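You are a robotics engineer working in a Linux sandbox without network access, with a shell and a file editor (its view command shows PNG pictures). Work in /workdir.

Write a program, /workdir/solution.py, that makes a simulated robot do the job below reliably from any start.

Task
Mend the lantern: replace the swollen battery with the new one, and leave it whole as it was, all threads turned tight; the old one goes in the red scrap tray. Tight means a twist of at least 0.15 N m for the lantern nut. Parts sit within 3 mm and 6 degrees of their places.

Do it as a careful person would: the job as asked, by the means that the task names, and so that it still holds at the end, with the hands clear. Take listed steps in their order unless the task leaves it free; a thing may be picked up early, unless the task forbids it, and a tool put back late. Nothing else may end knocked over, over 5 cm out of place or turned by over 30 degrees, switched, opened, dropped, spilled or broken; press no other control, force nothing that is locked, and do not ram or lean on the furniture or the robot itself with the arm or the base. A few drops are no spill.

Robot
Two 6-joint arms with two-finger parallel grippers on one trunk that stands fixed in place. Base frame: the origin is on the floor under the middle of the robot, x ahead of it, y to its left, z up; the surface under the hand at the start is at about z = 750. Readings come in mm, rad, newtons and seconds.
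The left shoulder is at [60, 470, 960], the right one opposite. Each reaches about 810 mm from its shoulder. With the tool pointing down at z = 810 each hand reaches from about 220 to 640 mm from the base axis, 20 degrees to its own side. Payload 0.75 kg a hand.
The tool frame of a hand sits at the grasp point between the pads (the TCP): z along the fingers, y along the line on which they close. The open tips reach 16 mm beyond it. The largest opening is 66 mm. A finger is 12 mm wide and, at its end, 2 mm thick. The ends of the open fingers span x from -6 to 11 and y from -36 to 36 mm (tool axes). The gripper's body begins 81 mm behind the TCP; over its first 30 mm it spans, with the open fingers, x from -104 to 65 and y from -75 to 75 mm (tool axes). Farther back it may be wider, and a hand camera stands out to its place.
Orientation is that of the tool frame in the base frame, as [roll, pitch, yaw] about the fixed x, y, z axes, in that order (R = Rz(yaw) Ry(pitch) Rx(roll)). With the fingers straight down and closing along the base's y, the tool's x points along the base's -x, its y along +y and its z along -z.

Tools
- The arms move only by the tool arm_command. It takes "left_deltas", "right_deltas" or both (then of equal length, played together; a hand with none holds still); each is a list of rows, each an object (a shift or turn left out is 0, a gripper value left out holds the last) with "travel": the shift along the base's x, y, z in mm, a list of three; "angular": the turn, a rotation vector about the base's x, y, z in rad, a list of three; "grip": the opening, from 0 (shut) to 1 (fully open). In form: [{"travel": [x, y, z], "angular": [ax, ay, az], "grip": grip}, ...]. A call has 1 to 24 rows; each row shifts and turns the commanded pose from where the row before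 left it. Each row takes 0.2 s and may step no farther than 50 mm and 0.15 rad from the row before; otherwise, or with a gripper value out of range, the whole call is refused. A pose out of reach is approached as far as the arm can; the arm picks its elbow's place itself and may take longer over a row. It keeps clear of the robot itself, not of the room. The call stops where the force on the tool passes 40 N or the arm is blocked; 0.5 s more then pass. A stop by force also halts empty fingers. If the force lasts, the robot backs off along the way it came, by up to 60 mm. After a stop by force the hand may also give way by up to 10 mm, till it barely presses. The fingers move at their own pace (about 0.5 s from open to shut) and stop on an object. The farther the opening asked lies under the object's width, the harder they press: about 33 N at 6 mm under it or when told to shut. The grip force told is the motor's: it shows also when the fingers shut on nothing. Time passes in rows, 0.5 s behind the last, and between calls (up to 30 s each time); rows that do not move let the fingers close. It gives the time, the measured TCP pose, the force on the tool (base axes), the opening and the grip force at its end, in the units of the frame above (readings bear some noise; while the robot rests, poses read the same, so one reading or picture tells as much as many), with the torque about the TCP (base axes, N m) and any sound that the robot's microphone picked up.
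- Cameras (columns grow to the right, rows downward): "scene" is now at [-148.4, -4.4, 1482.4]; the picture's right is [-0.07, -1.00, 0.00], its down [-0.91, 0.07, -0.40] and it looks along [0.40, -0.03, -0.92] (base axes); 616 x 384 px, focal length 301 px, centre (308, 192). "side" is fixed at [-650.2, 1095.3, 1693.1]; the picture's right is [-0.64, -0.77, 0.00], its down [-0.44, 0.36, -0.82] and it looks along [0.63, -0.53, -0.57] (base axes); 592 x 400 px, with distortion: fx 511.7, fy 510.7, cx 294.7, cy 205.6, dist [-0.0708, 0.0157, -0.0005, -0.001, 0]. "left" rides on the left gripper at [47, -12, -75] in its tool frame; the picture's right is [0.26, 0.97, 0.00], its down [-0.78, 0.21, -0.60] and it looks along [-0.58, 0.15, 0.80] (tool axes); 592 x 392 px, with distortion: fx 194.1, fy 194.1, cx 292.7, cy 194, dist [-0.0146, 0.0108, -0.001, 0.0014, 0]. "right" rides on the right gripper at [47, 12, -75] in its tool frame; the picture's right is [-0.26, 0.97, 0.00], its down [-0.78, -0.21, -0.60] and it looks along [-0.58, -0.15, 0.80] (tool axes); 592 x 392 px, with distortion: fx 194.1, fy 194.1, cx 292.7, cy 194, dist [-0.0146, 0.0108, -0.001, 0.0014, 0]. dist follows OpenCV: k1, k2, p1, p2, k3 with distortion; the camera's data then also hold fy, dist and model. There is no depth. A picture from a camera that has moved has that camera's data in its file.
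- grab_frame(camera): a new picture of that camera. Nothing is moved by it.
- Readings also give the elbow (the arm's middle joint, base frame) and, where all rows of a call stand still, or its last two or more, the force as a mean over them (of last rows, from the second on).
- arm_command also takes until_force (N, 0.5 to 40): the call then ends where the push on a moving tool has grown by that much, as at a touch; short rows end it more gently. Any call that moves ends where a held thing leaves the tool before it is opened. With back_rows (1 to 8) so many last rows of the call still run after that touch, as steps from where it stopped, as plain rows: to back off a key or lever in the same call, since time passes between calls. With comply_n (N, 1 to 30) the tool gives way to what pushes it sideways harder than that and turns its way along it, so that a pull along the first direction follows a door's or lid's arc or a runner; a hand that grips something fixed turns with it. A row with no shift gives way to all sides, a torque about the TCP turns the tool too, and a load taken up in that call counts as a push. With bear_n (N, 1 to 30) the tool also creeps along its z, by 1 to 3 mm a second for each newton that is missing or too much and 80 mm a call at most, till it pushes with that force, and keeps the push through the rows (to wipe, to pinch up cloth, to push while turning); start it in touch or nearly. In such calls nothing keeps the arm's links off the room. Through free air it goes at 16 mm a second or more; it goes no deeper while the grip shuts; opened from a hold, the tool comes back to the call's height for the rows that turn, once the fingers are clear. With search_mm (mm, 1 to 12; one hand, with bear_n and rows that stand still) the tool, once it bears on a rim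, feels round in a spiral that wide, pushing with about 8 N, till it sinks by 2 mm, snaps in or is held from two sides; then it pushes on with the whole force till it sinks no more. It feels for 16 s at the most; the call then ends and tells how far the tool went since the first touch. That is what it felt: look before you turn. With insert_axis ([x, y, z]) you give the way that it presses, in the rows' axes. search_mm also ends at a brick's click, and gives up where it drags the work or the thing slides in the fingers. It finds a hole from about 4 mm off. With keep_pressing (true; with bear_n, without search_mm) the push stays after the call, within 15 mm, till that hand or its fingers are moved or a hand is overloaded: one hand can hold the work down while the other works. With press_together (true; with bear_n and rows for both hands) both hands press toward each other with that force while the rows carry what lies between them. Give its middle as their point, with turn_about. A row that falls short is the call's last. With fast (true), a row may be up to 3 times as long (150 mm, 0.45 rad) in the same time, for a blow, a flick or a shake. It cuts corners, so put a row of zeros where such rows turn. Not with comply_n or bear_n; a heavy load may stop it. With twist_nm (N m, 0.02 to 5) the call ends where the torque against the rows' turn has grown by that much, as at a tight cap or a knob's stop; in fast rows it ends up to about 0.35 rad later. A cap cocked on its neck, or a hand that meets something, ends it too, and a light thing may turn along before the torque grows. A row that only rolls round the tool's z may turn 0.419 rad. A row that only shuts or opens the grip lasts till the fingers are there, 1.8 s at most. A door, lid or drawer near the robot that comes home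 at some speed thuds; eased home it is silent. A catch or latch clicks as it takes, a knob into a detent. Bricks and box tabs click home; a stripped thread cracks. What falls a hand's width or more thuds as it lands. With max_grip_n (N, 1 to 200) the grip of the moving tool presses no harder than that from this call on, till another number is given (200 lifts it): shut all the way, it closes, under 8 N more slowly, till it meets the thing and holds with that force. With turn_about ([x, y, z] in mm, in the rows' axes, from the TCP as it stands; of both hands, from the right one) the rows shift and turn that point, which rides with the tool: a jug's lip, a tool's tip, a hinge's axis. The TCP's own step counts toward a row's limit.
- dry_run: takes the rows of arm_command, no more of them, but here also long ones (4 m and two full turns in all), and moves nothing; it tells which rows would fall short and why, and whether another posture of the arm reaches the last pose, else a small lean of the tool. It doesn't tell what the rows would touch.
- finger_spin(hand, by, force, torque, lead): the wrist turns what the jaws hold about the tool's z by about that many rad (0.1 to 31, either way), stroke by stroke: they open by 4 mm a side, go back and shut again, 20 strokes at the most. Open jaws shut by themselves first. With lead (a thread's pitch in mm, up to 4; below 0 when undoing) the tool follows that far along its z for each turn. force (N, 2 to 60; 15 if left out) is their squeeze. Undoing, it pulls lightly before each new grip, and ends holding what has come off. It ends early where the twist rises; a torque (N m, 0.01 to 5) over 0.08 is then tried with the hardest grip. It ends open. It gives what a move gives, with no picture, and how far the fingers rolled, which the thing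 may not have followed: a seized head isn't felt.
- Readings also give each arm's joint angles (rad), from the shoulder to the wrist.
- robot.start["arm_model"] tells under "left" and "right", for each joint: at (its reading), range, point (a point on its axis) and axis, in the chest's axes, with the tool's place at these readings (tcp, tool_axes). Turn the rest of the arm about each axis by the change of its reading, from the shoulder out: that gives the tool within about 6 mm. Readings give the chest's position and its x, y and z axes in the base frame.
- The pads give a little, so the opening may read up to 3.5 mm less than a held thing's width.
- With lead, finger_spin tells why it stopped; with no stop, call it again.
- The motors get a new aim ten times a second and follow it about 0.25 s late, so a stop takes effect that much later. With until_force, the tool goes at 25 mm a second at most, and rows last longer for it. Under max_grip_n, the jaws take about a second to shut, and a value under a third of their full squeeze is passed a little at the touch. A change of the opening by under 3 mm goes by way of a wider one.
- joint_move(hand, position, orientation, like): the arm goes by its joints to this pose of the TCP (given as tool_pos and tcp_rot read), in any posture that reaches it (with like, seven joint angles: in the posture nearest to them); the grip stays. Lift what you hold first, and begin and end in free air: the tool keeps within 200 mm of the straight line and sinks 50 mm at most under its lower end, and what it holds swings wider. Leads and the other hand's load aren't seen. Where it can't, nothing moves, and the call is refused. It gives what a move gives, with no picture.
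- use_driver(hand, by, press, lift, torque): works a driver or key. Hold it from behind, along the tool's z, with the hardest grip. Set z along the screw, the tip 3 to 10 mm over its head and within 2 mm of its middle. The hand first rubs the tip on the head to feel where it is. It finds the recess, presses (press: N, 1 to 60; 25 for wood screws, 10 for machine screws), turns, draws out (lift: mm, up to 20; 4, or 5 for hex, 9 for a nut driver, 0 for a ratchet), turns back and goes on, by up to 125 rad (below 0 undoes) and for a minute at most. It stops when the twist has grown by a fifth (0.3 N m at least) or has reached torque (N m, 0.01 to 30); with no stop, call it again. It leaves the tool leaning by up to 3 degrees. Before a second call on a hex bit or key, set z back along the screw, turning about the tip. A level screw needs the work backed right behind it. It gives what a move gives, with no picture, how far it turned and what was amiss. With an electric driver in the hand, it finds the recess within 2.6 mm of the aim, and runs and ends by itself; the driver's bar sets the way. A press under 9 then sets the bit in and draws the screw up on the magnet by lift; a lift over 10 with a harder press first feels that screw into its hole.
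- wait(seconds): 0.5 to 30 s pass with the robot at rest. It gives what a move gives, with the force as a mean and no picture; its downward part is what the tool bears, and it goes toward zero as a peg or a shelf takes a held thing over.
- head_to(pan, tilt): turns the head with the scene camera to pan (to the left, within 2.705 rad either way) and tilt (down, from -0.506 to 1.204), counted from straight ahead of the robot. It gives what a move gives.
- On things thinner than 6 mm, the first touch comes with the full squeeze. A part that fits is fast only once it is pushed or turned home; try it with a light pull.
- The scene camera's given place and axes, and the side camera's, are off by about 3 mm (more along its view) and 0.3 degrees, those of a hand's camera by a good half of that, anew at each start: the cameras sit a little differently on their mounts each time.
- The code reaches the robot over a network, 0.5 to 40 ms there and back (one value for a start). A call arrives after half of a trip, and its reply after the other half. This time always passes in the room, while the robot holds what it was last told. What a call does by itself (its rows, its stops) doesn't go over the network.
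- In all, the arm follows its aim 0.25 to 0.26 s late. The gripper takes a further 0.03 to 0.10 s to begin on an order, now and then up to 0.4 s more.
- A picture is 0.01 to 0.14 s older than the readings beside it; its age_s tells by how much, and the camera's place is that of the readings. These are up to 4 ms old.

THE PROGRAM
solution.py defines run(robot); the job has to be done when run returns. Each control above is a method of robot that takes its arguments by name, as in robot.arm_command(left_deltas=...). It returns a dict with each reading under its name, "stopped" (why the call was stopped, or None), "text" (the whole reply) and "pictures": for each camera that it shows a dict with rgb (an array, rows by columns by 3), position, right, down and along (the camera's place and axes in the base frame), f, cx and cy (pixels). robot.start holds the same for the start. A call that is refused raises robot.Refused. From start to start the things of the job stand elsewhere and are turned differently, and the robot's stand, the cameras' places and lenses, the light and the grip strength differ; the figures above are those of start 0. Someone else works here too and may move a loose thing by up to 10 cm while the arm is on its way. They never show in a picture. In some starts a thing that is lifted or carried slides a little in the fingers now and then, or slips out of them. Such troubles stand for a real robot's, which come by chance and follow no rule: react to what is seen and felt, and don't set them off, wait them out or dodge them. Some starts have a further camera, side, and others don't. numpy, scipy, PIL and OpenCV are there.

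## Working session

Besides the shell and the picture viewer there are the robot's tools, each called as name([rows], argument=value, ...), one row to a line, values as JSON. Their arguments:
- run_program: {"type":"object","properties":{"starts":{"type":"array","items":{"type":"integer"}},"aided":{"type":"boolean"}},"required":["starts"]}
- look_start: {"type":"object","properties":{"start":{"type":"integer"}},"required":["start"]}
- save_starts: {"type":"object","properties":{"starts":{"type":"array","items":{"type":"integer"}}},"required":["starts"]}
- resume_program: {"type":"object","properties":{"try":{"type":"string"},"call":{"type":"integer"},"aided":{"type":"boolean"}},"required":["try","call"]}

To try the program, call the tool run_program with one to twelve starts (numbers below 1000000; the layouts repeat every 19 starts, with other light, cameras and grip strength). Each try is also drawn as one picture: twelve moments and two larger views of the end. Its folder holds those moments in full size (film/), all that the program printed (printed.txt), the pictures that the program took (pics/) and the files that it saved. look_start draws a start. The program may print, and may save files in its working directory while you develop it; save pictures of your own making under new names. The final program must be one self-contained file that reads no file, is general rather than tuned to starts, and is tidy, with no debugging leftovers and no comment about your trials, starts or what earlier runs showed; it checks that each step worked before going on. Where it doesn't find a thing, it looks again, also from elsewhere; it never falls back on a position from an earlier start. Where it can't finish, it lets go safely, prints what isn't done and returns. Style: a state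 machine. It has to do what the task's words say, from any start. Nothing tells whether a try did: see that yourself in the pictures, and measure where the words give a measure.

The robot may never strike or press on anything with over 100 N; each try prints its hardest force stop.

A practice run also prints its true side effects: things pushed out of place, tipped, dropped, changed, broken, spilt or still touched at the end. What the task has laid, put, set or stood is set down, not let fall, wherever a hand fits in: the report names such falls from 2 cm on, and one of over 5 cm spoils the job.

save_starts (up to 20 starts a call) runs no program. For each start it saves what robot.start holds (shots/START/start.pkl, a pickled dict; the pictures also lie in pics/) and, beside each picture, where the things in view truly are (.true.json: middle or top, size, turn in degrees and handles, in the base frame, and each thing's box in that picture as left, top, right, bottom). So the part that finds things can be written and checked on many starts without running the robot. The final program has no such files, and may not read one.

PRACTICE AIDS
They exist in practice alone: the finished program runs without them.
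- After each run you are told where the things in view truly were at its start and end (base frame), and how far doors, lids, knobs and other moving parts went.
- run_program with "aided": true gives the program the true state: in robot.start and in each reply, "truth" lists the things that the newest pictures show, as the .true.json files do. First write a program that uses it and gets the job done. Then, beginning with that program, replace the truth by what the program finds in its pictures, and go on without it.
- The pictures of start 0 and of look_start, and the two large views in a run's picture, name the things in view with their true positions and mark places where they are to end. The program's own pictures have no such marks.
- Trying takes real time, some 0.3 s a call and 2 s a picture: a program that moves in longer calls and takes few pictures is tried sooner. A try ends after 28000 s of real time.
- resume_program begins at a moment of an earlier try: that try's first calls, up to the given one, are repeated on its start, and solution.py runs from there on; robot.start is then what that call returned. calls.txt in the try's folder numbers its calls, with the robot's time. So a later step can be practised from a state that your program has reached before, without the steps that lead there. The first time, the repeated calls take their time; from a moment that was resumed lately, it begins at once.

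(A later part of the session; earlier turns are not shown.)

View /workdir/v/a.png

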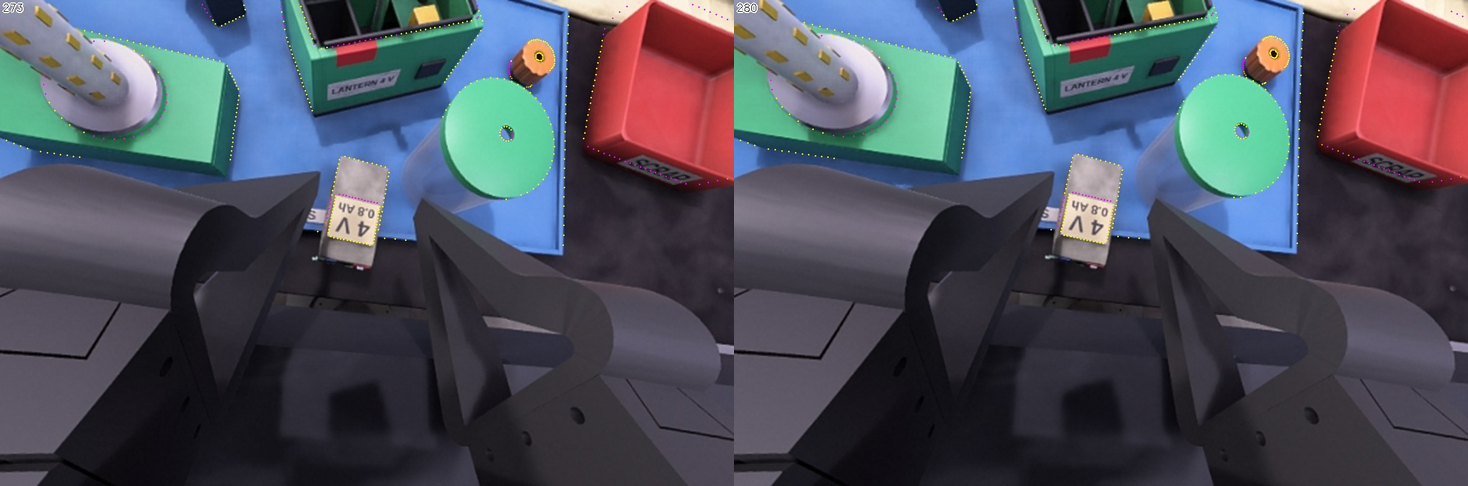

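```bash
cd /workdir; wc -l src/*; cat src/a_geom.py src/b_picture.py src/c_shapes.py
```

```text
  182 src/a_geom.py
   97 src/b_picture.py
  103 src/c_shapes.py
  322 src/d_world.py
  234 src/e_arm.py
  173 src/f_plan.py
  304 src/g_hands.py
  347 src/h_job.py
 1762 total
"""Mend the lantern: swap its swollen battery for the new one and close it again.

The arms' readings are only roughly true, so one Kalman filter keeps the arms' errors, the cameras'
mounts and the poses of all things, and every picture corrects it by the edges of known shapes.
A state machine takes the lantern apart, changes the battery and puts it together again.
Lengths are in mm, angles in rad, poses are 4 x 4 matrices in the robot's base frame.
"""
from collections import Counter, namedtuple
from contextlib import suppress
from functools import partial

import cv2
import numpy as np
from scipy.ndimage import gaussian_filter1d
from scipy.spatial import ConvexHull, cKDTree
from scipy.spatial.transform import Rotation

# ---------------------------------------------------------------------------------------- geometry

X, Y, Z = np.eye(3)
DOWN = np.diag([-1.0, 1.0, -1.0])


def unit(v):
    return v / np.maximum(np.linalg.norm(v, axis=-1, keepdims=True), 1e-12)


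def wrap(angle):
    return (angle + np.pi) % (2 * np.pi) - np.pi


def turn(vector):
    return cv2.Rodrigues(np.asarray(vector, float))[0]


def turn_of(matrix):
    return Rotation.from_matrix(matrix[:3, :3]).as_rotvec()


def pose(position=(0, 0, 0), axes=np.eye(3)):
    T = np.eye(4)
    T[:3, :3], T[:3, 3] = axes, position
    return T


def upright(position, yaw=0.0):
    return pose(position, turn(Z * yaw))


def inverse(T):
    return pose(-T[:3, :3].T @ T[:3, 3], T[:3, :3].T)


def apply(T, points):
    return np.asarray(points, float) @ T[:3, :3].T + T[:3, 3]


def shifted(T, by):
    return pose(T[:3, 3] + by, T[:3, :3])


def raised(T, by):
    return shifted(T, Z * by)


def yaw_of(T):
    return np.arctan2(T[1, 0] - T[0, 1], T[0, 0] + T[1, 1])


def apart(A, B):
    """Level distance between two poses."""
    return np.linalg.norm(A[:2, 3] - B[:2, 3])


def angle_between(A, B):
    return np.linalg.norm(turn_of(A @ inverse(B)))


def nearest_rotation(matrix):
    u, _, v = np.linalg.svd(matrix)
    return u @ v


class Block:
    """A box, or the upright cylinder that fills it."""

    def __init__(self, low, high, is_round=False):
        self.low, self.high, self.is_round = np.array(low, float), np.array(high, float), is_round
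        self.middle, self.half = (self.low + self.high) / 2, (self.high - self.low) / 2

    def distance(self, points):
        d = np.abs(points - self.middle)
        if self.is_round:
            d = np.column_stack([np.hypot(d[:, 0], d[:, 1]) - self.half[0], d[:, 2] - self.half[2]])
        else:
            d = d - self.half
        return np.linalg.norm(np.maximum(d, 0), axis=1) + np.minimum(d.max(1), 0)

    def entry(self, eye, points):
        """Where each sight line enters the block (0 at the eye, 1 at the point), or infinity."""
        ray = points - eye
        ray = np.where(np.abs(ray) < 1e-9, 1e-9, ray)
        a, b = (self.low - eye) / ray, (self.high - eye) / ray
        near, far = np.minimum(a, b), np.maximum(a, b)
        if self.is_round:
            off, square = eye[:2] - self.middle[:2], (ray[:, :2] ** 2).sum(1)
            mid = -ray[:, :2] @ off / square
            room = mid ** 2 - (off @ off - self.half[0] ** 2) / square
            half = np.sign(room) * np.sqrt(np.abs(room))
            near[:, :2], far[:, :2] = (mid - half)[:, None], (mid + half)[:, None]
        near, far = near.max(1), far.min(1)
        return np.where((near < far) & (far > 0), near, np.inf)

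    def skin(self, step=9.0):
        """Points spread over the block's surface."""
        counts = np.ceil(2 * self.half / step).astype(int) + 1
        grid = np.stack(np.meshgrid(*[np.linspace(-1, 1, n) for n in counts]), -1).reshape(-1, 3)
        grid = grid[np.abs(grid).max(1) > 0.999]
        if self.is_round:
            grid[:, :2] = unit(grid[:, :2]) * np.abs(grid[:, :2]).max(1, keepdims=True)
        return self.middle + grid * self.half


def room(solids, T, points):
    """The least distance between these solids at pose T and the points."""
    local = apply(inverse(T), points)
    local = local[np.abs(local[:, :2]).max(1) < 135]
    return min(solid.distance(local).min(initial=100) for solid in solids)


def box(half_x, half_y, bottom, top):
    return Block((-half_x, -half_y, bottom), (half_x, half_y, top))


def drum(radius, bottom, top):
    return Block((-radius, -radius, bottom), (radius, radius, top), is_round=True)


# Edges are rows of five vectors: a point, the edge's direction, the way out of the shape, and the
# normals of the two faces that meet there. An edge shows where just one of them faces the eye.

def line(a, b, out, face, other_face=(0, 0, 0), step=3.0):
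    a, b = np.array(a, float), np.array(b, float)
    count = max(3, round(np.linalg.norm(b - a) / step))
    share = (np.arange(count)[:, None] + 1) / (count + 1)
    rest = np.array([unit(b - a), out, face, other_face], float)
    return np.concatenate([(a + (b - a) * share)[:, None], np.tile(rest, (count, 1, 1))], 1)


def box_outline(block, step=3.0):
    lines = []
    for k in range(3):
        along, u, v = np.roll(np.eye(3), -k, 0)
        for m, n in ((u, v), (u, -v), (-u, v), (-u, -v)):
            corner = block.middle + (m + n) * block.half
            lines.append(line(corner - along * block.half, corner + along * block.half, m + n, m, n, step))
    return np.concatenate(lines)


def ring(radius, height, face=Z, wall=False, count=36):
    angle = np.arange(count) * 2 * np.pi / count
    out = np.column_stack([np.cos(angle), np.sin(angle), 0 * angle])
    face = np.tile(face, (count, 1))
    return np.stack([out * radius + Z * height, np.cross(Z, out), out + face * wall, face, out * wall], 1)


def drum_outline(radius, bottom, top, count=36):
    return np.concatenate([ring(radius, top, Z, True, count), ring(radius, bottom, -Z, True, count)])


def patch(middle, u, v):
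    """The border of a flat rectangular mark with half sides u and v; it faces along u x v."""
    middle, u, v = np.array([middle, u, v], float)
    face = unit(np.cross(u, v))
    return np.concatenate([line(middle + a - b, middle + a + b, unit(a), face, step=2.0)
                           for a, b in ((u, v), (-u, v), (v, u), (-v, u))])


def moved(T, edges):
    edges = edges @ T[:3, :3].T
    edges[:, 0] += T[:3, 3]
    return edges


# ---------------------------------------------------------------------------------------- pictures

# A channel's least value on the colour that it tells, and its least fall at an edge: outright and as a share.
Channel = namedtuple('Channel', 'level step share', defaults=(0, 0.45))
CHANNELS = dict(green=Channel(5, 11), warm=Channel(22, 25), azure=Channel(35, 25), blue=Channel(25, 18),
                light=Channel(50, 22, 0.2), dark=Channel(180), grey=Channel(68))


class Picture:
    """One camera picture, split into the colour channels that the shapes are told by."""

    def __init__(self, data):
        r, g, b = np.moveaxis(np.asarray(data['rgb'], np.float32)[..., :3], -1, 0)
        least, most = np.min([r, g, b], 0), np.max([r, g, b], 0)
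        self.channels = dict(green=g - (r + b) / 2, warm=r - 0.6 * g - 0.4 * b, azure=b - r, blue=b - g,
                             light=(r + g + b) / 3, dark=255 - (r + g + b) / 3, grey=100 * (least + 5) / (most + 5))
        self.exposure = np.clip(cv2.dilate(most, np.ones((5, 5))) / 130, 0.35, 1)
        self.glare = (least > 215) & (g > 240)
        self.height, self.width = r.shape
        self.given = pose(data['position'],
                          nearest_rotation(np.column_stack([data['right'], data['down'], data['along']])))
        self.focal = np.array([data['f'], data.get('fy', data['f'])])
        self.centre = np.array([data['cx'], data['cy']]) - 0.5
        self.distortion = np.array(data.get('dist', np.zeros(5)), float)
        self.open = np.zeros(r.shape, np.uint8)
        self.open[3:-3, 3:-3] = 1

    def project(self, points):
        """Pixels of points that are given in the camera's own frame."""
        flat = np.clip(points[..., :2] / np.maximum(points[..., 2:], 1.0), -3, 3)
        x, y = flat[..., 0], flat[..., 1]
        k1, k2, p1, p2, k3 = self.distortion
        rr = x * x + y * y
        gain = 1 + rr * (k1 + rr * (k2 + rr * k3))
        bent = np.stack([x * gain + 2 * p1 * x * y + p2 * (rr + 2 * x * x),
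                         y * gain + 2 * p2 * x * y + p1 * (rr + 2 * y * y)], -1)
        return bent * self.focal + self.centre

    def read(self, image, pixels):
        column = np.clip(np.rint(pixels[..., 0]), 0, self.width - 1).astype(int)
        row = np.clip(np.rint(pixels[..., 1]), 0, self.height - 1).astype(int)
        return image[row, column]

    def shows(self, pixels):
        return self.read(self.open, pixels) > 0

    def cover(self, points):
        """Marks what lies within the hull of these camera-frame points as hidden."""
        hull = cv2.convexHull(np.rint(self.project(points)).astype(np.int32))
        cv2.fillConvexPoly(self.open, hull, 0)
        cv2.polylines(self.open, [hull], True, 0, 5)

    def trace(self, edges):
        """Pixels and outward pixel normals of camera-frame edges."""
        pixels = self.project(edges[..., 0, :])
        along = unit(self.project(edges[..., 0, :] + 0.05 * edges[..., 1, :]) - pixels)
        normals = along[..., ::-1] * [1, -1]
        out = self.project(edges[..., 0, :] + 0.05 * edges[..., 2, :]) - pixels
        return pixels, normals * np.where((out * normals).sum(-1, keepdims=True) < 0, -1, 1)

    def find_edges(self, feature, pixels, normals, reach):
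        """How far along each normal the feature's colour step lies, and whether there is one."""
        offsets = np.arange(-np.ceil(reach.max()) - 3, np.ceil(reach.max()) + 3.1, 0.5)
        profile = 0
        for side in (-1, 0, 1):
            at = (pixels + side * normals[:, ::-1] * [1, -1])[:, None] + offsets[:, None] * normals[:, None]
            profile += cv2.remap(self.channels[feature.channel], at.astype(np.float32), None,
                                 cv2.INTER_LINEAR, borderMode=cv2.BORDER_REPLICATE) / 3
        slope = -2 * feature.sign * gaussian_filter1d(profile, 1.2, axis=1, order=1)
        peak = (slope >= np.roll(slope, 1, 1)) & (slope > np.roll(slope, -1, 1))
        far = np.abs(offsets) / reach[:, None]
        merit = np.where(peak & (far <= 1), slope * np.exp(-0.5 * far ** 2), 0)
        rows, best = np.arange(len(pixels)), np.clip(merit.argmax(1), 1, len(offsets) - 2)
        a, b, c = (slope[rows, best + k] for k in (-1, 0, 1))
        found = (merit[rows, best] > 0) & (b > self.read(self.exposure, pixels) * CHANNELS[feature.channel].step / 4)
        return offsets[best] + 0.25 * (a - c) / np.minimum(a - 2 * b + c, -1e-6), found

    def has_step(self, feature, pixels, normals, span):
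        """Whether the feature's colour lies `span` pixels to one side of each edge and not to the other."""
        image, step = self.channels[feature.channel], normals * (feature.sign * span)[..., None]
        high, low = self.read(image, pixels - step), self.read(image, pixels + step)
        channel, scale = CHANNELS[feature.channel], self.read(self.exposure, pixels - step)
        return (high > scale * channel.level) & (high - low > np.maximum(scale * channel.step, channel.share * high))

    def support(self, feature, T, shifts, grain):
        """How many of a feature's edges show and should show, at its camera-frame pose T plus each shift."""
        edges = np.repeat(moved(T, feature.edges)[None], len(shifts), 0).astype(np.float32)
        edges[:, :, 0] += shifts[:, None]
        facing = np.einsum('ijk,ijlk->ijl', edges[:, :, 0], edges[:, :, 3:]) < 0
        which, _ = chosen = np.nonzero(facing[..., 0] != facing[..., 1])
        edges = edges[chosen]
        pixels, normals = self.trace(edges)
        shown = self.shows(pixels)
        hit = self.has_step(feature, pixels, normals, np.maximum(0.8 * grain * self.focal[0] / edges[:, 0, 2], 1.3))
        return np.array([np.bincount(which, counted, len(shifts)) for counted in (shown & hit, shown)])


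# ------------------------------------------------------------------------------------------ shapes

# A feature's channel is higher inside its edges than outside (sign 1) or lower (sign -1). `blur` is
# how well its edges are defined, in pixels. `against` names the only background that it shows on.
Feature = namedtuple('Feature', 'edges channel sign blur against', defaults=(1, 0.4, None))

# Standard deviations of a pose: three turns, then three shifts, in the axes of what it rides on.
SLIDING = np.array([0, 0, 0.04, 3, 3, 0])
ASKEW = np.array([0.04, 0.04, 0.1, 3.5, 3.5, 2.5])
SEATED = np.array([0.002, 0.002, 0.008, 0.3, 0.3, 0.2])
GRIPPED = np.array([0.012, 0.04, 0.03, 1.5, 0.7, 1.5])

# The TCP's height over a thing's foot, the gaps when it is held and the gap when it is let go, the
# tool's yaws against the thing (the better ones first), the lean that gives its camera the best view,
# and how much the thing may shift as it is gripped.
Grip = namedtuple('Grip', 'height widths opening yaws lean play', defaults=(0.0, GRIPPED))

# A shape's origin is the middle of its foot. `marks` are points with the channel that is high there,
# `grain` the step for searching it and `period` the turn after which it looks the same (0: round).
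# `falls` are the poses over the ground in which it may lie once it has toppled, each with its marks.
Shape = namedtuple('Shape', 'name solids features marks grain period grip falls', defaults=(None, ()))

TABLE, FLOOR = 750.0, 756.0    # heights of the table and of the repair board's floor
ROD_TIP, RIM, LIP = 149.0, 50.0, 54.0    # heights on the lantern's base
LABEL = 37.5    # the height of a battery label's middle
ALL_ROUND = np.arange(16) * np.pi / 8


def terminal(y, channel):
    return Feature(patch((0, y, 62.2), X * 8.4, Y * 5.3), channel)


def labels(x):
    faces = [patch((side * x, 0, LABEL), side * Y * 13.2, Z * 12.6) for side in (1, -1)]
    return Feature(np.concatenate(faces), 'light')


def toppled(*half_widths):
    return [(pose(Z * height, turn(Y * np.pi / 2) @ turn(Z * k * np.pi / 2)), [((0, 0, 31), 'grey')])
            for k, height in enumerate(half_widths * 2)]


BOARD = Shape('repair board', [], [Feature(box_outline(box(210, 105, -5.5, 3.8), 8), 'azure')],
              [((x, 0, 0), 'azure') for x in (-170, 170)], 12, np.pi)
TRAY = Shape('scrap tray', [box(60, 60, 0, 30)], [Feature(box_outline(box(60, 60, 1.5, 29.5), 6), 'warm')],
             [((0, 0, 4), 'warm')], 7, np.pi / 2)
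BASE = Shape('lantern base', [box(50, 29, 0, RIM), box(46, 24.8, RIM, LIP), drum(3, RIM, ROD_TIP)],
             [Feature(box_outline(box(49.8, 29, 4.7, 50.7)), 'green', against='no green'),
              Feature(box_outline(box(46, 24.8, 50.7, LIP)), 'green', -1, 0.6, 'lantern base')],
             [((x, 0, RIM), 'green') for x in (-48, 48)], 3, np.pi)
DECK = Shape('lantern deck', [box(50, 29, 0, 24), drum(24.5, 24, 26.4), drum(11, 26, 78)],
             [Feature(box_outline(box(50, 29, 0, 24)), 'green', against='no green'),
              Feature(drum_outline(24.5, 24, 26.4), 'green', -1, 0.6),
              Feature(ring(3.7, 78, count=16), 'light', -1)],
             [((x, 0, 24), 'green') for x in (-40, 40)], 4, np.pi,
             Grip(72, [20], 38, [side * np.pi / 2 + skew for skew in (0, -0.3, 0.3) for side in (1, -1)], -0.4))
GLOBE = Shape('lantern globe', [drum(27.5, 0, 60), drum(29, 60, 65.4), drum(14, 65, 67.5)],
              [Feature(drum_outline(29, 60.3, 65.4, 48), 'green', against='no green'),
               Feature(ring(3.5, 68, count=16), 'green', -1)],
              [((x, 0, 67), 'green') for x in (-20, 20)], 3, 0, Grip(65, [55.5], 66, ALL_ROUND))
NUT = Shape('lantern nut', [drum(13.5, 0, 16)],
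            [Feature(drum_outline(13.1, 1.5, 16.4, 47), 'warm', blur=0.9),
             Feature(ring(3.1, 16, count=16), 'light', -1)],
            [((0, 8, 16), 'warm')], 2, 0, Grip(18.5, [26.5], 38, ALL_ROUND, 0.0, GRIPPED * [0.2, 0.1, 0, 1, 1, 1]))
NEW = Shape('new battery', [box(11, 17, 0, 62)],
            [Feature(box_outline(box(10.6, 16.6, 0, 61.8)), 'azure', -1, against=BOARD.name),
             terminal(-10.1, 'warm'), terminal(10.1, 'blue'), labels(11.2)],
            [((0, -10.1, 62), 'warm'), ((0, 0, 8), 'dark')], 2.5, 2 * np.pi,
            Grip(67, [33, 21], 43, (0, np.pi, np.pi / 2, -np.pi / 2), -0.2), toppled(11, 17))
OLD = Shape('swollen battery', [box(9.5, 15.6, 0, 62), box(12.5, 14, 6, 56)],
            [Feature(box_outline(box(9.5, 15.6, 0, 62)), 'azure', -1, 0.9, BOARD.name),
             Feature(box_outline(box(9.5, 15.6, 0, 62)), 'warm', -1, 0.9, TRAY.name),
             terminal(-10.1, 'warm'), labels(12.9)],
            NEW.marks, 2.5, 2 * np.pi, NEW.grip, toppled(12.5, 15.6))


def finger_edges(gap):
    """The straight parts of both fingers' outlines, as the hand's camera sees them."""
    h, lines = gap / 2, []
    for side in ([1, 1, 1], [1, -1, 1]):
        for a, b, out in (((9, h + 3.6, 13.6), (14, h + 14.6, -11), X),
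                          ((-2.2, h + 0.3, 12.8), (-15.4, h + 3.95, -24), -Y),
                          ((9.5, h + 0.05, 16), (0, h, 16), -Y)):
            lines.append(line(a, b, out, -Z, step=2.0) * side)
    return np.concatenate(lines)


def finger_hulls(gap):
    """Points whose hull in the hand's camera covers one finger, for each finger."""
    points = np.array([(10.5, 0, 16), (-1, 0, 16), (9, 3, 16), (14.5, 16, -14), (-15.4, 4, -24), (-28, 7, -60),
                       (19, 28, -32), (19, 45, -36), (0, 50, -75), (-28, 50, -75)]) + Y * gap / 2
    return points, points * [1, -1, 1]


def gripper_solids(gap):
    solids = [Block((-104, -75, -260), (65, 75, -81)), Block((-16, -35, -81), (30, 35, -72)),
              Block((30, -35, -81), (65, 35, -68))]
    for low, high in (((-6, 0, 0), (12, 9, 16)), ((-14, 0, -20), (16, 20, 0)), ((-36, 0, -81), (28, 42, -20))):
        low, high = np.array([low, high]) + Y * gap / 2
        solids += [Block(low, high), Block((low[0], -high[1], low[2]), (high[0], -low[1], high[2]))]
    return solids
```

```bash
cd /workdir; cat src/d_world.py src/e_arm.py
```

```text
# -------------------------------------------------------------------------------------- estimation

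JOINT_PLAY = np.array([0.003, 0.003, 0.003, 0.015, 0.015, 0.015])


def cross_matrix(v):
    return np.cross(np.eye(3), v)


def nudged(T, change):
    return pose(T[:3, 3] + change[3:], turn(change[:3]) @ T[:3, :3])


def twist_matrix(axes, point):
    """Maps a turn about `point` and a shift, both given in `axes`, to a twist about the origin."""
    return np.block([[axes, np.zeros((3, 3))], [cross_matrix(point) @ axes, axes]])


class Frame:
    """An estimated pose that rides on a parent frame, or on none."""

    def __init__(self, world, anchor, spread, parent=None):
        self.world, self.anchor, self.parent = world, anchor, parent
        self.slots = world.allot(spread)

    def carrier(self):
        return self.parent.pose() if self.parent else np.eye(4)

    def local(self):
        return nudged(self.anchor, self.world.state[self.slots])

    def pose(self):
        return self.carrier() @ self.local()

    def jacobian(self):
        """The frame's twist for each change of the world's state."""
        J = self.parent.jacobian() if self.parent else np.zeros((6, len(self.world.state)))
        J[:, self.slots] += twist_matrix(self.carrier()[:3, :3], self.pose()[:3, 3])
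        return J


class Camera(Frame):
    """A camera's frame. It is oriented once it has seen the board."""

    oriented = False


class Thing(Frame):
    """A thing of the job. It stands free, sits on another thing or is held."""

    known = doubtful = has_fallen = False

    def __init__(self, world, shape, level=FLOOR):
        super().__init__(world, np.eye(4), np.zeros(6))
        self.shape, self.name, self.level = shape, shape.name, level
        self.skin = np.concatenate([solid.skin() for solid in shape.solids] or [np.zeros((0, 3))])

    def family(self):
        return [self] + [thing for thing in self.world.things if thing.parent is self and thing.known]

    def points(self):
        return apply(self.pose(), self.skin)

    def loosen(self, spread):
        spread = np.array(spread, float)
        if not self.shape.period and not self.parent:
            spread[2] = 0
        self.world.covariance[self.slots, self.slots] += spread ** 2

    def put(self, local, spread, parent=None):
        """Forgets the thing's pose and starts anew from this one."""
        world = self.world
        self.anchor, self.parent, self.known = local, parent, True
        world.state[self.slots] = world.covariance[self.slots, :] = world.covariance[:, self.slots] = 0
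        self.loosen(spread)

    def lies(self):
        return self.pose()[2, 2] < 0.5

    def lose(self):
        """Takes the thing to have landed in some way, somewhere near where it was."""
        self.put(self.pose(), SLIDING)
        self.known, self.doubtful, self.has_fallen = False, True, True

    def hand_over(self, parent, spread):
        """Lets the thing ride on another parent from where it is."""
        world, here, J = self.world, self.pose(), self.jacobian()
        self.parent = parent
        self.anchor, world.state[self.slots] = inverse(self.carrier()) @ here, 0
        change = np.eye(len(world.state))
        change[self.slots] = np.linalg.solve(twist_matrix(self.carrier()[:3, :3], here[:3, 3]),
                                             J - parent.jacobian())
        world.covariance = change @ world.covariance @ change.T
        self.loosen(spread)


class World:
    """The Kalman filter over all frames, and the ways to see things in a picture."""

    def __init__(self):
        self.state, self.covariance, self.things = np.zeros(0), np.zeros((0, 0)), []
        self.board, self.tray = self.add(BOARD), self.add(TRAY, TABLE)
        self.base, self.deck, self.globe, self.nut, self.new, self.old = (
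            self.add(shape) for shape in (BASE, DECK, GLOBE, NUT, NEW, OLD))
        self.green = self.base, self.deck, self.globe

    def add(self, shape, level=FLOOR):
        self.things.append(Thing(self, shape, level))
        return self.things[-1]

    def allot(self, spread):
        slots = len(self.state) + np.arange(len(spread))
        self.state = np.pad(self.state, (0, len(spread)))
        self.covariance = np.pad(self.covariance, (0, len(spread)))
        self.covariance[slots, slots] = np.square(spread)
        return slots

    def save(self):
        return self.state.copy(), self.covariance.copy(), [(t.anchor, t.parent, t.known) for t in self.things]

    def restore(self, saved):
        self.state, self.covariance = saved[0].copy(), saved[1].copy()
        for thing, kept in zip(self.things, saved[2]):
            thing.anchor, thing.parent, thing.known = kept

    def on_board(self, points, margin=0.0):
        local = np.abs(apply(inverse(self.board.pose()), points))
        return (local[..., 0] < 210 - margin) & (local[..., 1] < 105 - margin)

    def outline(self, picture, camera, things):
        """The features of these things, cut down to the edges that the picture should show."""
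        eye, to_camera = camera.pose()[:3, 3], inverse(camera.pose())
        blockers = [(thing, inverse(thing.pose())) for thing in self.things[1:] if thing.known]
        items = []
        for thing, feature in [(thing, feature) for thing in things for feature in thing.shape.features]:
            edges = moved(thing.pose(), feature.edges)
            sight, seen = unit(edges[:, 0] - eye), apply(to_camera, edges[:, 0])
            facing, pixels = (sight[:, None] * edges[:, 3:]).sum(-1) < 0, picture.project(seen)
            keep = np.flatnonzero((facing[:, 0] != facing[:, 1]) & (seen[:, 2] > 20) & picture.shows(pixels)
                                  & (np.abs((sight * edges[:, 1]).sum(1)) < 0.93))
            if len(keep) < 6 or np.ptp(pixels, axis=0).max() < 4.5:
                continue
            keep = keep[::1 + int(1 / (np.median(np.linalg.norm(np.diff(pixels, axis=0), axis=1)) + 0.1))]
            beside = edges[keep, 0] + 1.2 * unit(edges[keep, 2])
            within = picture.project(apply(to_camera, edges[keep, 0] - 2 * feature.sign * unit(edges[keep, 2])))
            clear = ~picture.read(picture.glare, within) | (feature.channel == 'light')
            if feature.against == BOARD.name:
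                clear &= self.on_board(eye + (beside - eye) * (FLOOR - eye[2]) / (beside[:, 2:] - eye[2]), 2)
            for other, to_other in blockers:
                entry = np.min([solid.entry(*apply(to_other, [eye]), apply(to_other, beside))
                                for solid in other.shape.solids], axis=0)
                clear &= entry > 1 - 1.5 / np.linalg.norm(beside - eye, axis=1)
                if feature.against == BOARD.name or feature.against == 'no green' and other in self.green:
                    clear &= np.isinf(entry)
                elif feature.against == other.name:
                    clear &= np.isfinite(entry)
            if clear.sum() >= 6:
                items.append((thing, feature._replace(edges=feature.edges[keep[clear]])))
        return items

    def fit(self, picture, camera, outline):
        """Corrects the state by the edges that `outline()` lists.

        Returns the share of those edges that were found where they belong, and how many there are.
        """
        prior, identity = self.state.copy(), np.eye(len(self.state))
        for stage, share in enumerate((1, 0.6, 0.3, 0.1, 0)):
            if stage % 2 == 0:
                items = outline()
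            if not items:
                return 0.0, 0
            terms = [self.measure(picture, camera, frame, feature, share) for frame, feature in items]
            linear = self.state.copy()
            for narrowing in (1, 0.8, 0.6, 0.5):
                information, pull = 0 * identity, 0 * prior
                for (_, feature), (rows, J, offset, found, reach, _) in zip(items, terms):
                    scale = np.maximum(0.3 * reach * narrowing, feature.blur)
                    miss = (offset - rows @ (J @ (self.state - linear))) / scale
                    weight = found / (scale * (1 + miss ** 2)) ** 2 * min(1, 20 / len(rows))
                    rows_1 = np.column_stack([rows, offset + rows @ (J @ (linear - prior))])
                    sums = weight @ rows_1    # blur widens or narrows each feature as a whole
                    moments = rows_1.T @ (rows_1 * weight[:, None]) - np.outer(sums, sums) / (weight.sum() + 20)
                    information += J.T @ moments[:6, :6] @ J
                    pull += J.T @ moments[:6, 6]
                posterior = np.linalg.solve(identity + self.covariance @ information, self.covariance)
                self.state = prior + posterior @ pull
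        self.covariance = (posterior + posterior.T) / 2
        shares = [np.mean(found & stepped & (np.abs(offset) < 0.6 + feature.blur))
                  for (_, feature), (_, _, offset, found, _, stepped) in zip(items, terms)]
        counts = [len(feature.edges) for _, feature in items]
        return np.average(shares, weights=np.minimum(counts, 30)), sum(counts)

    def measure(self, picture, camera, frame, feature, share):
        """Looks for a feature's edges, as far off as `share` of their uncertainty allows."""
        view = camera.pose()
        edges = moved(inverse(view) @ frame.pose(), feature.edges)
        pixels, normals = picture.trace(edges)
        slopes = ((picture.project(edges[:, :1] + 0.01 * np.eye(3)) - pixels[:, None]) * normals[:, None]).sum(-1)
        slopes = slopes @ view[:3, :3].T / 0.01
        rows = np.hstack([np.cross(apply(view, edges[:, 0]), slopes), slopes])
        J = frame.jacobian() - camera.jacobian()
        spread = np.sqrt(np.maximum((rows @ (J @ self.covariance @ J.T) * rows).sum(1), 0))
        reach = 1.6 + feature.blur + share * np.minimum(2.5 * spread, 30)
        offset, found = picture.find_edges(feature, pixels, normals, reach)
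        return rows, J, offset, found, reach, picture.has_step(feature, pixels, normals, np.full(len(pixels), 2.0))

    def seeds(self, picture, camera, thing, height, channel, grain):
        """The points at this height over the work place where the picture has the channel's colour."""
        seeds = np.mgrid[150:760:grain, -600:600:grain].reshape(2, -1).T
        seeds = np.column_stack([seeds, np.full(len(seeds), thing.level + height)])
        if thing is not self.board:
            seeds = seeds[self.on_board(seeds, -330 if thing is self.tray else -40 * (channel not in ('dark', 'grey')))]
        pixels = picture.project(apply(inverse(camera.pose()), seeds))
        coloured = picture.read(picture.channels[channel], pixels) > CHANNELS[channel].level
        return seeds[picture.shows(pixels) & coloured]

    def guesses(self, picture, camera, thing):
        """The few poses of a free-standing thing and its riders that suit the picture's colours best."""
        to_camera, shape = inverse(camera.pose()), thing.shape
        riders = [(t.shape, np.eye(4) if t is thing else t.local()) for t in thing.family()
                  if t is thing or t not in (self.old, self.new)]
        features = [(feature._replace(edges=feature.edges[::2 + len(feature.edges) // 100]), local)
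                    for rider, local in riders for feature in rider.features[:None if rider.period > np.pi else 1]]
        top, on_top = max(riders, key=lambda rider: rider[1][2, 3])
        size = np.linalg.norm(shape.features[0].edges[:, 0, :2], axis=1).max()
        found = []
        for rest, marks in [(np.eye(4), top.marks), *shape.falls * thing.has_fallen]:
            for mark, channel in marks:
                mark = apply(on_top, mark)
                seeds = self.seeds(picture, camera, thing, apply(rest, mark)[2], channel, shape.grain)
                for yaw in np.arange(0, shape.period or 1e-9, min(0.25, 1.2 * shape.grain / size + 0.03)):
                    spin = upright((0, 0, 0), yaw) @ rest
                    places = seeds - apply(spin, mark)
                    shifts = places @ to_camera[:3, :3].T
                    hits, shown = sum(picture.support(feature, to_camera @ spin @ local, shifts, shape.grain)
                                      for feature, local in features)
                    share = hits / (shown + 6)
                    found += [(share[k], shifted(spin, places[k])) for k in np.argsort(-share)[:6]]
        best = []
        for score, guess in sorted(found, key=lambda item: -item[0])[:60]:
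            if (len(best) < 4 + 4 * thing.has_fallen and score > 0.15
                    and all(apart(guess, T) > 10 or angle_between(guess, T) > 0.6 for T in best)
                    and self.has_room(thing, guess, -6)):
                best.append(guess)
        return best

    def find_leaflet(self, picture, camera):
        """How far left of the board's middle the white leaflet begins: at the board's end, if that can't be seen."""
        board, steps = self.board.pose(), np.arange(222, 340, 2)
        points = [[(x * np.sign(board[1, 0]), y, TABLE - FLOOR) for x in steps] for y in range(-70, 71, 10)]
        light = picture.read(picture.channels['light'], picture.project(apply(inverse(camera.pose()) @ board, points)))
        white = light > (np.median(light.min(1)) + np.median(light[:, -10:])) / 2 + 5
        return np.percentile(steps[white.argmax(1)], 15) - 3

    def has_room(self, thing, T, least):
        """Whether the thing could be at this pose without running into another that stands free."""
        return all(room(other.shape.solids, other.pose(), apply(T, thing.skin)) > least for other in self.things[2:]
                   if other.known and not other.parent and not other.doubtful and other is not thing)

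    def in_view(self, picture, camera, thing):
        """Whether the thing's middle should lie in the picture."""
        middle = apply(inverse(camera.pose()) @ thing.pose(), thing.skin.mean(0))
        return middle[2] > 20 and np.all(np.abs(picture.project(middle) / picture.centre - 1) < 0.97)

    def second_tries(self, picture, camera, thing):
        """Other starts for a fit, as (the score under which it is worth trying, its handicap, its setup)."""
        if thing is self.board:
            for slack in (1, 2.5) if camera.parent else ():    # the arm's joints may have shifted within their play
                yield 0.95 - 0.1 * slack, 0.04 * slack, partial(camera.parent.loosen, slack * JOINT_PLAY)
            for way in sorted(np.mgrid[-1:2, -1:2, -1:2].reshape(3, -1).T, key=np.linalg.norm)[1:]:
                if camera.parent and not camera.oriented:
                    yield 0.8, 0.1, partial(camera.parent.tilt, 0.09 * way)
            return
        play = thing.shape.grip.play if thing.parent else SLIDING
        for slack in (1, 3) if self.in_view(picture, camera, thing) else ():
            yield 1 - 0.1 * slack, 0.04 * slack, partial(thing.loosen, slack * play)
        for axis in ((X, Y, Z) if thing.lies() else (Z,)) if thing in (self.old, self.new) else ():
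            flip = pose(Z * LABEL, turn(axis * np.pi)) @ pose(Z * -LABEL)    # a label is the same either way round
            yield 0.9, 0.1, partial(thing.put, thing.local() @ flip, play / 2, thing.parent)
        for slide in (8, 16, 24, 32) if thing.parent else ():    # a held thing may have slid down in the fingers
            local = inverse(thing.carrier()) @ raised(thing.pose(), -slide)
            yield 0.72, 0.08, partial(thing.put, local, 2 * play, thing.parent)

    def locate(self, picture, camera, thing, search=False):
        """Updates a thing and its riders from the picture. Tells whether the picture shows it."""
        def attempt(handicap, enough=20):
            nonlocal best, outcome
            share, count = self.fit(picture, camera, lambda: self.outline(picture, camera, thing.family()))
            score = share * min(1, count / enough) - handicap * max(1, 60 / (count + 1))
            if score > best and (not search or self.has_room(thing, thing.pose(), -4)):
                best, outcome = score, self.save()
            self.restore(before)
            return count

        best, before, outcome = 0, self.save(), None
        expected = attempt(0) if thing.known else 0
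        for worth, handicap, set_up in self.second_tries(picture, camera, thing) if thing.known else ():
            if best < worth:
                set_up()
                attempt(handicap)
        for guess in self.guesses(picture, camera, thing) if search and best < 0.72 else ():
            period, change = thing.shape.period or 1e-6, yaw_of(thing.pose()) - yaw_of(guess)
            guess = guess @ upright((0, 0, 0), period * round(change / period))    # the nearest yaw that looks alike
            lies, strayed = guess[2, 2] < 0.5, thing.has_fallen * min(1, apart(guess, thing.pose()) / 250)
            thing.put(guess, ASKEW if lies else SLIDING * [1, 1, 2, *[thing.shape.grain / 3] * 3])
            attempt(0.1 + 0.15 * strayed, 100 if lies else 35)
        if best < (0.45 if search or thing is self.board else 0.3):
            thing.doubtful |= (best < 0.13 and expected >= 30 and not thing.parent
                               and thing is not self.board and self.in_view(picture, camera, thing))
            return False
        self.restore(outcome)
        thing.doubtful = False
        return True

    def fills_tray(self, picture, camera):
        """Whether something that is not red lies in the scrap tray."""
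        points = np.mgrid[-44:45:4, -44:45:4, 18:19].reshape(3, -1).T
        pixels = picture.project(apply(inverse(camera.pose()) @ self.tray.pose(), points))
        warm = picture.read(picture.channels['warm'], pixels)
        return np.mean(warm < 0.3 * np.percentile(warm, 75)) > 0.03


# -------------------------------------------------------------------------------------------- arms

JOINTS = [0, 1, 3, 4, 5, 6]    # the moving joints among the seven that are read
FULL_GAP = 66.0
WRIST = 199.7    # from the wrist's middle to the TCP
REACH = 598.0    # from the shoulder to the wrist's middle
ROLL = 2.8    # the last joint's range, either way
STILL = dict(travel=[0, 0, 0])
DRIFT = np.array([0.002, 0.002, 0.002, 0.8, 0.8, 0.8])    # what the model of an arm's errors misses


class Setback(Exception):
    """A step did not work out. The job goes on from a fresh look."""


class Linkage:
    """An arm's joints, with their estimated errors: the tool's true pose for any readings."""

    def __init__(self, world, start, side):
        model, chest = start['arm_model'][side], np.array(start['chest position'])
        self.zero, self.points, self.axes = (np.array(model[key], float)[JOINTS] for key in ('at', 'point', 'axis'))
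        self.points, self.axes = self.points + chest, unit(self.axes)
        self.home = pose(model['tcp'] + chest, nearest_rotation(np.transpose(model['tool_axes'])))
        self.shoulder, self.angles, self.world = self.points[1], self.zero, world
        self.offsets = world.allot(np.zeros(6))
        T, twists = self.chain(self.unchain(pose((400, 0.2 * self.shoulder[1], 900), DOWN), self.zero))
        slopes = twists[3:] - cross_matrix(T[:3, 3]) @ twists[:3]    # the errors turn the tool more than they shift it
        world.covariance[np.ix_(self.offsets, self.offsets)] = np.linalg.inv(np.eye(6) / 0.06 ** 2
                                                                              + slopes.T @ slopes / 6 ** 2)
        self.stand = world.allot(np.full(3, 3.0))
        self.drift = world.allot(DRIFT)

    def chain(self, angles):
        """The tool's pose at these exact angles, and each joint's twist."""
        T, axes, points = np.eye(4), [], []
        for axis, point, angle in zip(self.axes, self.points, angles - self.zero):
            axes.append(T[:3, :3] @ axis)
            points.append(apply(T, point))
            R = turn(axis * angle)
            T = T @ pose(point - R @ point, R)
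        return T @ self.home, np.hstack([axes, np.cross(points, axes)]).T

    def unchain(self, goal, angles):
        """The exact angles near these that give the pose."""
        for _ in range(25):
            T, twists = self.chain(angles)
            J = np.vstack([twists[:3] * 300, twists[3:] - cross_matrix(T[:3, 3]) @ twists[:3]])
            miss = np.r_[turn_of(goal @ inverse(T)) * 300, goal[:3, 3] - T[:3, 3]]
            if np.abs(miss).max() < 0.02:
                break
            step = np.linalg.solve(J.T @ J + np.eye(6), J.T @ miss)
            angles = angles + step * min(1, 0.2 / np.abs(step).max())
        return angles

    def errors(self):
        state = self.world.state
        return state[self.offsets], state[self.drift] + np.r_[0, 0, 0, state[self.stand]]

    def pose(self):
        offsets, drift = self.errors()
        return nudged(self.chain(self.angles + offsets)[0], drift)

    def solve(self, goal, near):
        """The readings at which the tool is truly at the goal."""
        offsets, drift = self.errors()
        return self.unchain(nudged(goal, -drift), near + offsets) - offsets

    def jacobian(self):
        T, twists = self.chain(self.angles + self.errors()[0])
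        J = np.zeros((6, len(self.world.state)))
        J[:, self.offsets] = twists
        J[3:, self.stand] = np.eye(3)
        J[:, self.drift] = twist_matrix(np.eye(3), T[:3, 3])
        return J

    def loosen(self, spread):
        self.world.covariance[self.offsets, self.offsets] += np.square(spread)

    def tilt(self, by):
        """Takes the tool to be turned by this much more than was thought."""
        angles = self.angles + self.errors()[0]
        goal = nudged(self.chain(angles)[0], np.r_[by, 0, 0, 0])
        self.world.state[self.offsets] += self.unchain(goal, angles) - angles

    def wander(self, distance):
        """Lets the drift fade and grow unknown as the tool moves on."""
        world, kept = self.world, np.exp(-0.03 - distance / 400)
        world.state[self.drift] *= kept
        world.covariance[self.drift, :] *= kept
        world.covariance[:, self.drift] *= kept
        world.covariance[self.drift, self.drift] += (1 - kept ** 2) * DRIFT ** 2


class Arm:
    """Moves one tool to true poses, leading each joint by what its friction makes it lag."""

    def __init__(self, robot, world, side):
        self.robot, self.side, self.load, self.views = robot, side, None, 0
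        self.parked = self.pressing = False
        self.opening = FULL_GAP    # the gap with which the fingers last went round something
        self.tool = Linkage(world, robot.start, side)
        self.learned = np.zeros((2, 6))
        self.take(robot.start)
        self.command = self.last_view = self.reading
        mount = inverse(self.reading) @ Picture(robot.start['pictures'][side]).given
        self.camera = Camera(world, mount, [0.003] * 3 + [2.0] * 3, self.tool)

    def take(self, reply):
        side = self.side
        axes = Rotation.from_euler('xyz', reply[side + '_tcp_rot']).as_matrix()
        self.reading, self.joints = pose(reply[side + '_tool_pos'], axes), reply[side + '_joint angles']
        self.tool.angles = self.tool.unchain(self.reading, np.array(self.joints)[JOINTS])
        self.gap, self.stopped = reply[side + '_finger_gap'], reply.get('stopped')
        self.twist = reply[side + '_wrist_torque'][2]

    def picture(self):
        step = inverse(self.last_view) @ self.reading
        self.tool.wander(np.linalg.norm(step[:3, 3]) + 30 * np.linalg.norm(turn_of(step)))
        self.last_view, self.views = self.reading, self.views + 1
        return Picture(self.robot.grab_frame(camera=self.side)['pictures'][self.side])

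    def pose(self):
        return self.tool.pose()

    def wrist(self, T):
        """From the shoulder to the wrist, with the tool at T."""
        return T[:3, 3] - WRIST * T[:3, 2] - self.tool.shoulder

    def heading(self, T):
        """The bearing of the arm and the roll of its wrist, with the tool at T."""
        x, y, _ = self.wrist(T)
        return np.arctan2(y, x), wrap(yaw_of(T[:3, :3] @ DOWN) - np.arctan2(y, x))

    def bend(self, T):
        """The angle between the forearm and the tool, with the tool at T."""
        wrist = self.wrist(T)
        slope = np.arcsin(unit(wrist)[2]) - np.arccos(min(1, np.linalg.norm(wrist) / (REACH + 8)))
        return np.arccos((unit(wrist * [1, 1, 0]) * np.cos(slope) + Z * np.sin(slope)) @ T[:3, 2])

    def in_reach(self, T):
        """The pose, drawn level towards the shoulder as far as it lies out of reach."""
        x, y, z = self.wrist(T)
        return shifted(T, np.array([x, y, 0]) * min(0, np.sqrt(REACH ** 2 - z ** 2) / np.hypot(x, y) - 1))

    def path(self, start, goal, step):
        """Poses along the straight way, easing in and out, with the wrist rolling within its range."""
        yaws = [sum(self.heading(T)) for T in (start, goal)]
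        a, b = (np.r_[T[:3, 3], turn_of(turn(-Z * yaw) @ T[:3, :3] @ DOWN), yaw] for T, yaw in zip((start, goal), yaws))
        count = int(max(np.linalg.norm((b - a)[:3]) / step, np.linalg.norm((b - a)[3:]) / 0.13)) + 1
        shares = np.cumsum([0.5] + [1] * (count - 1) + [0.5]) / count if count > 1 else [1]
        return [self.in_reach(pose(v[:3], turn(Z * v[6]) @ turn(v[3:6]) @ DOWN))
                for v in (a + (b - a) * share for share in shares)]

    def lag(self, way):
        """By how much each joint's aim has to lead it, moving this way (-1, 0 or 1)."""
        sag = 8.3e-5 * np.linalg.norm(self.wrist(self.reading)[:2])
        ahead, back = self.learned + [[0.003, 0.002, 0.002, 0.004, 0.007, 0.005],
                                      [-0.003, -0.004 - sag, -0.018, -0.004, -0.007, -0.005]]
        return (ahead + back) / 2 + way * (ahead - back) / 2

    def send(self, rows):
        """Plays rows. After a stop the robot takes the measured pose for the commanded one."""
        self.parked = False
        for k in range(0, len(rows), 24):
            self.take(self.robot.arm_command(**{self.side + '_deltas': rows[k:k + 24]}))
            if self.stopped:
                self.command = self.reading
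                break

    def rows_to(self, aim, shift=0.0):
        """The rows that take the command to these joint angles, and on by a shift."""
        goal = shifted(self.tool.chain(aim)[0], shift)
        travel, angular = goal[:3, 3] - self.command[:3, 3], turn_of(goal @ inverse(self.command))
        count = int(max(np.linalg.norm(travel) / 48, np.linalg.norm(angular) / 0.148)) + 1
        self.command, self.pressing = goal, False
        return [dict(travel=(travel / count).tolist(), angular=(angular / count).tolist()) for _ in range(count)]

    def line(self, goal, step=30.0, gap=None, free=True):
        """Moves straight to a true pose. `free` says that nothing will be touched on the way."""
        angles, rows = self.tool.angles, []
        for T in self.path(self.pose(), goal, step):
            following = self.tool.solve(T, angles)
            way = np.sign(following - angles) * (np.abs(following - angles) > 0.0008)
            angles = np.where(way, following, angles)
            rows += self.rows_to(angles + self.lag(way))
        if gap is not None:
            rows[0]['grip'], self.opening = gap / FULL_GAP, gap
        self.send(rows + [STILL])
        if self.stopped:
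            raise Setback(f'the {self.side} arm was stopped: {self.stopped}')
        if free:
            short = np.clip(0.25 * (angles - self.tool.angles), -0.002, 0.002)
            self.learned = np.clip(self.learned + short * [way > 0, way < 0], -0.015, 0.015)

    def is_at(self, goal, level, height=2.0):
        here = self.pose()
        return (apart(here, goal) < level and abs(here[2, 3] - goal[2, 3]) < height
                and angle_between(goal, here) < 0.012 * level)

    def settle(self, goal, level):
        """Corrects in free air until the tool is this near to the goal, or as near as it gets."""
        for _ in range(6):
            if not self.is_at(self.in_reach(goal), level):
                self.line(goal)

    def bear(self, force=0.0, lean=0.0):
        """Rows that make the tool press down with about this force and lean towards a shift, or rest."""
        lever = np.linalg.norm(self.wrist(self.reading)[:2])
        push = np.array([0, lever / 265e3, 290 / 227e3, 0, 0, 0]) * force
        rows = self.rows_to(self.tool.angles + self.lag(np.array([0, force > 0, 0, 0, 0, 0])) + push, lean)
        self.pressing = force > 0
        return rows

    def roll(self, yaw, rate=0.41):
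        """Rows that turn only the wrist's last joint, by this angle about the upward vertical."""
        count = int(abs(yaw) / rate) + 1
        vector = -self.command[:3, 2] * yaw
        self.command = pose(self.command[:3, 3], turn(vector) @ self.command[:3, :3])
        return [dict(angular=(vector / count).tolist()) for _ in range(count)]

    def clamps(self, thing):
        """Whether the fingers stand as far apart as they do on this thing."""
        return any(abs(self.gap - width) < 4 for width in thing.shape.grip.widths)

    def grip(self, gap):
        self.send([dict(grip=min(1.0, gap / FULL_GAP))])

    def rest_at(self, position):
        """Goes by the joints to a pose nearby that is given outright, so that the command is exactly known."""
        self.take(self.robot.joint_move(hand=self.side, position=list(position), orientation=[np.pi, 0.0, np.pi],
                                        like=list(self.joints)))
        self.command, self.parked = self.reading if self.stopped else pose(position, DOWN), True
```

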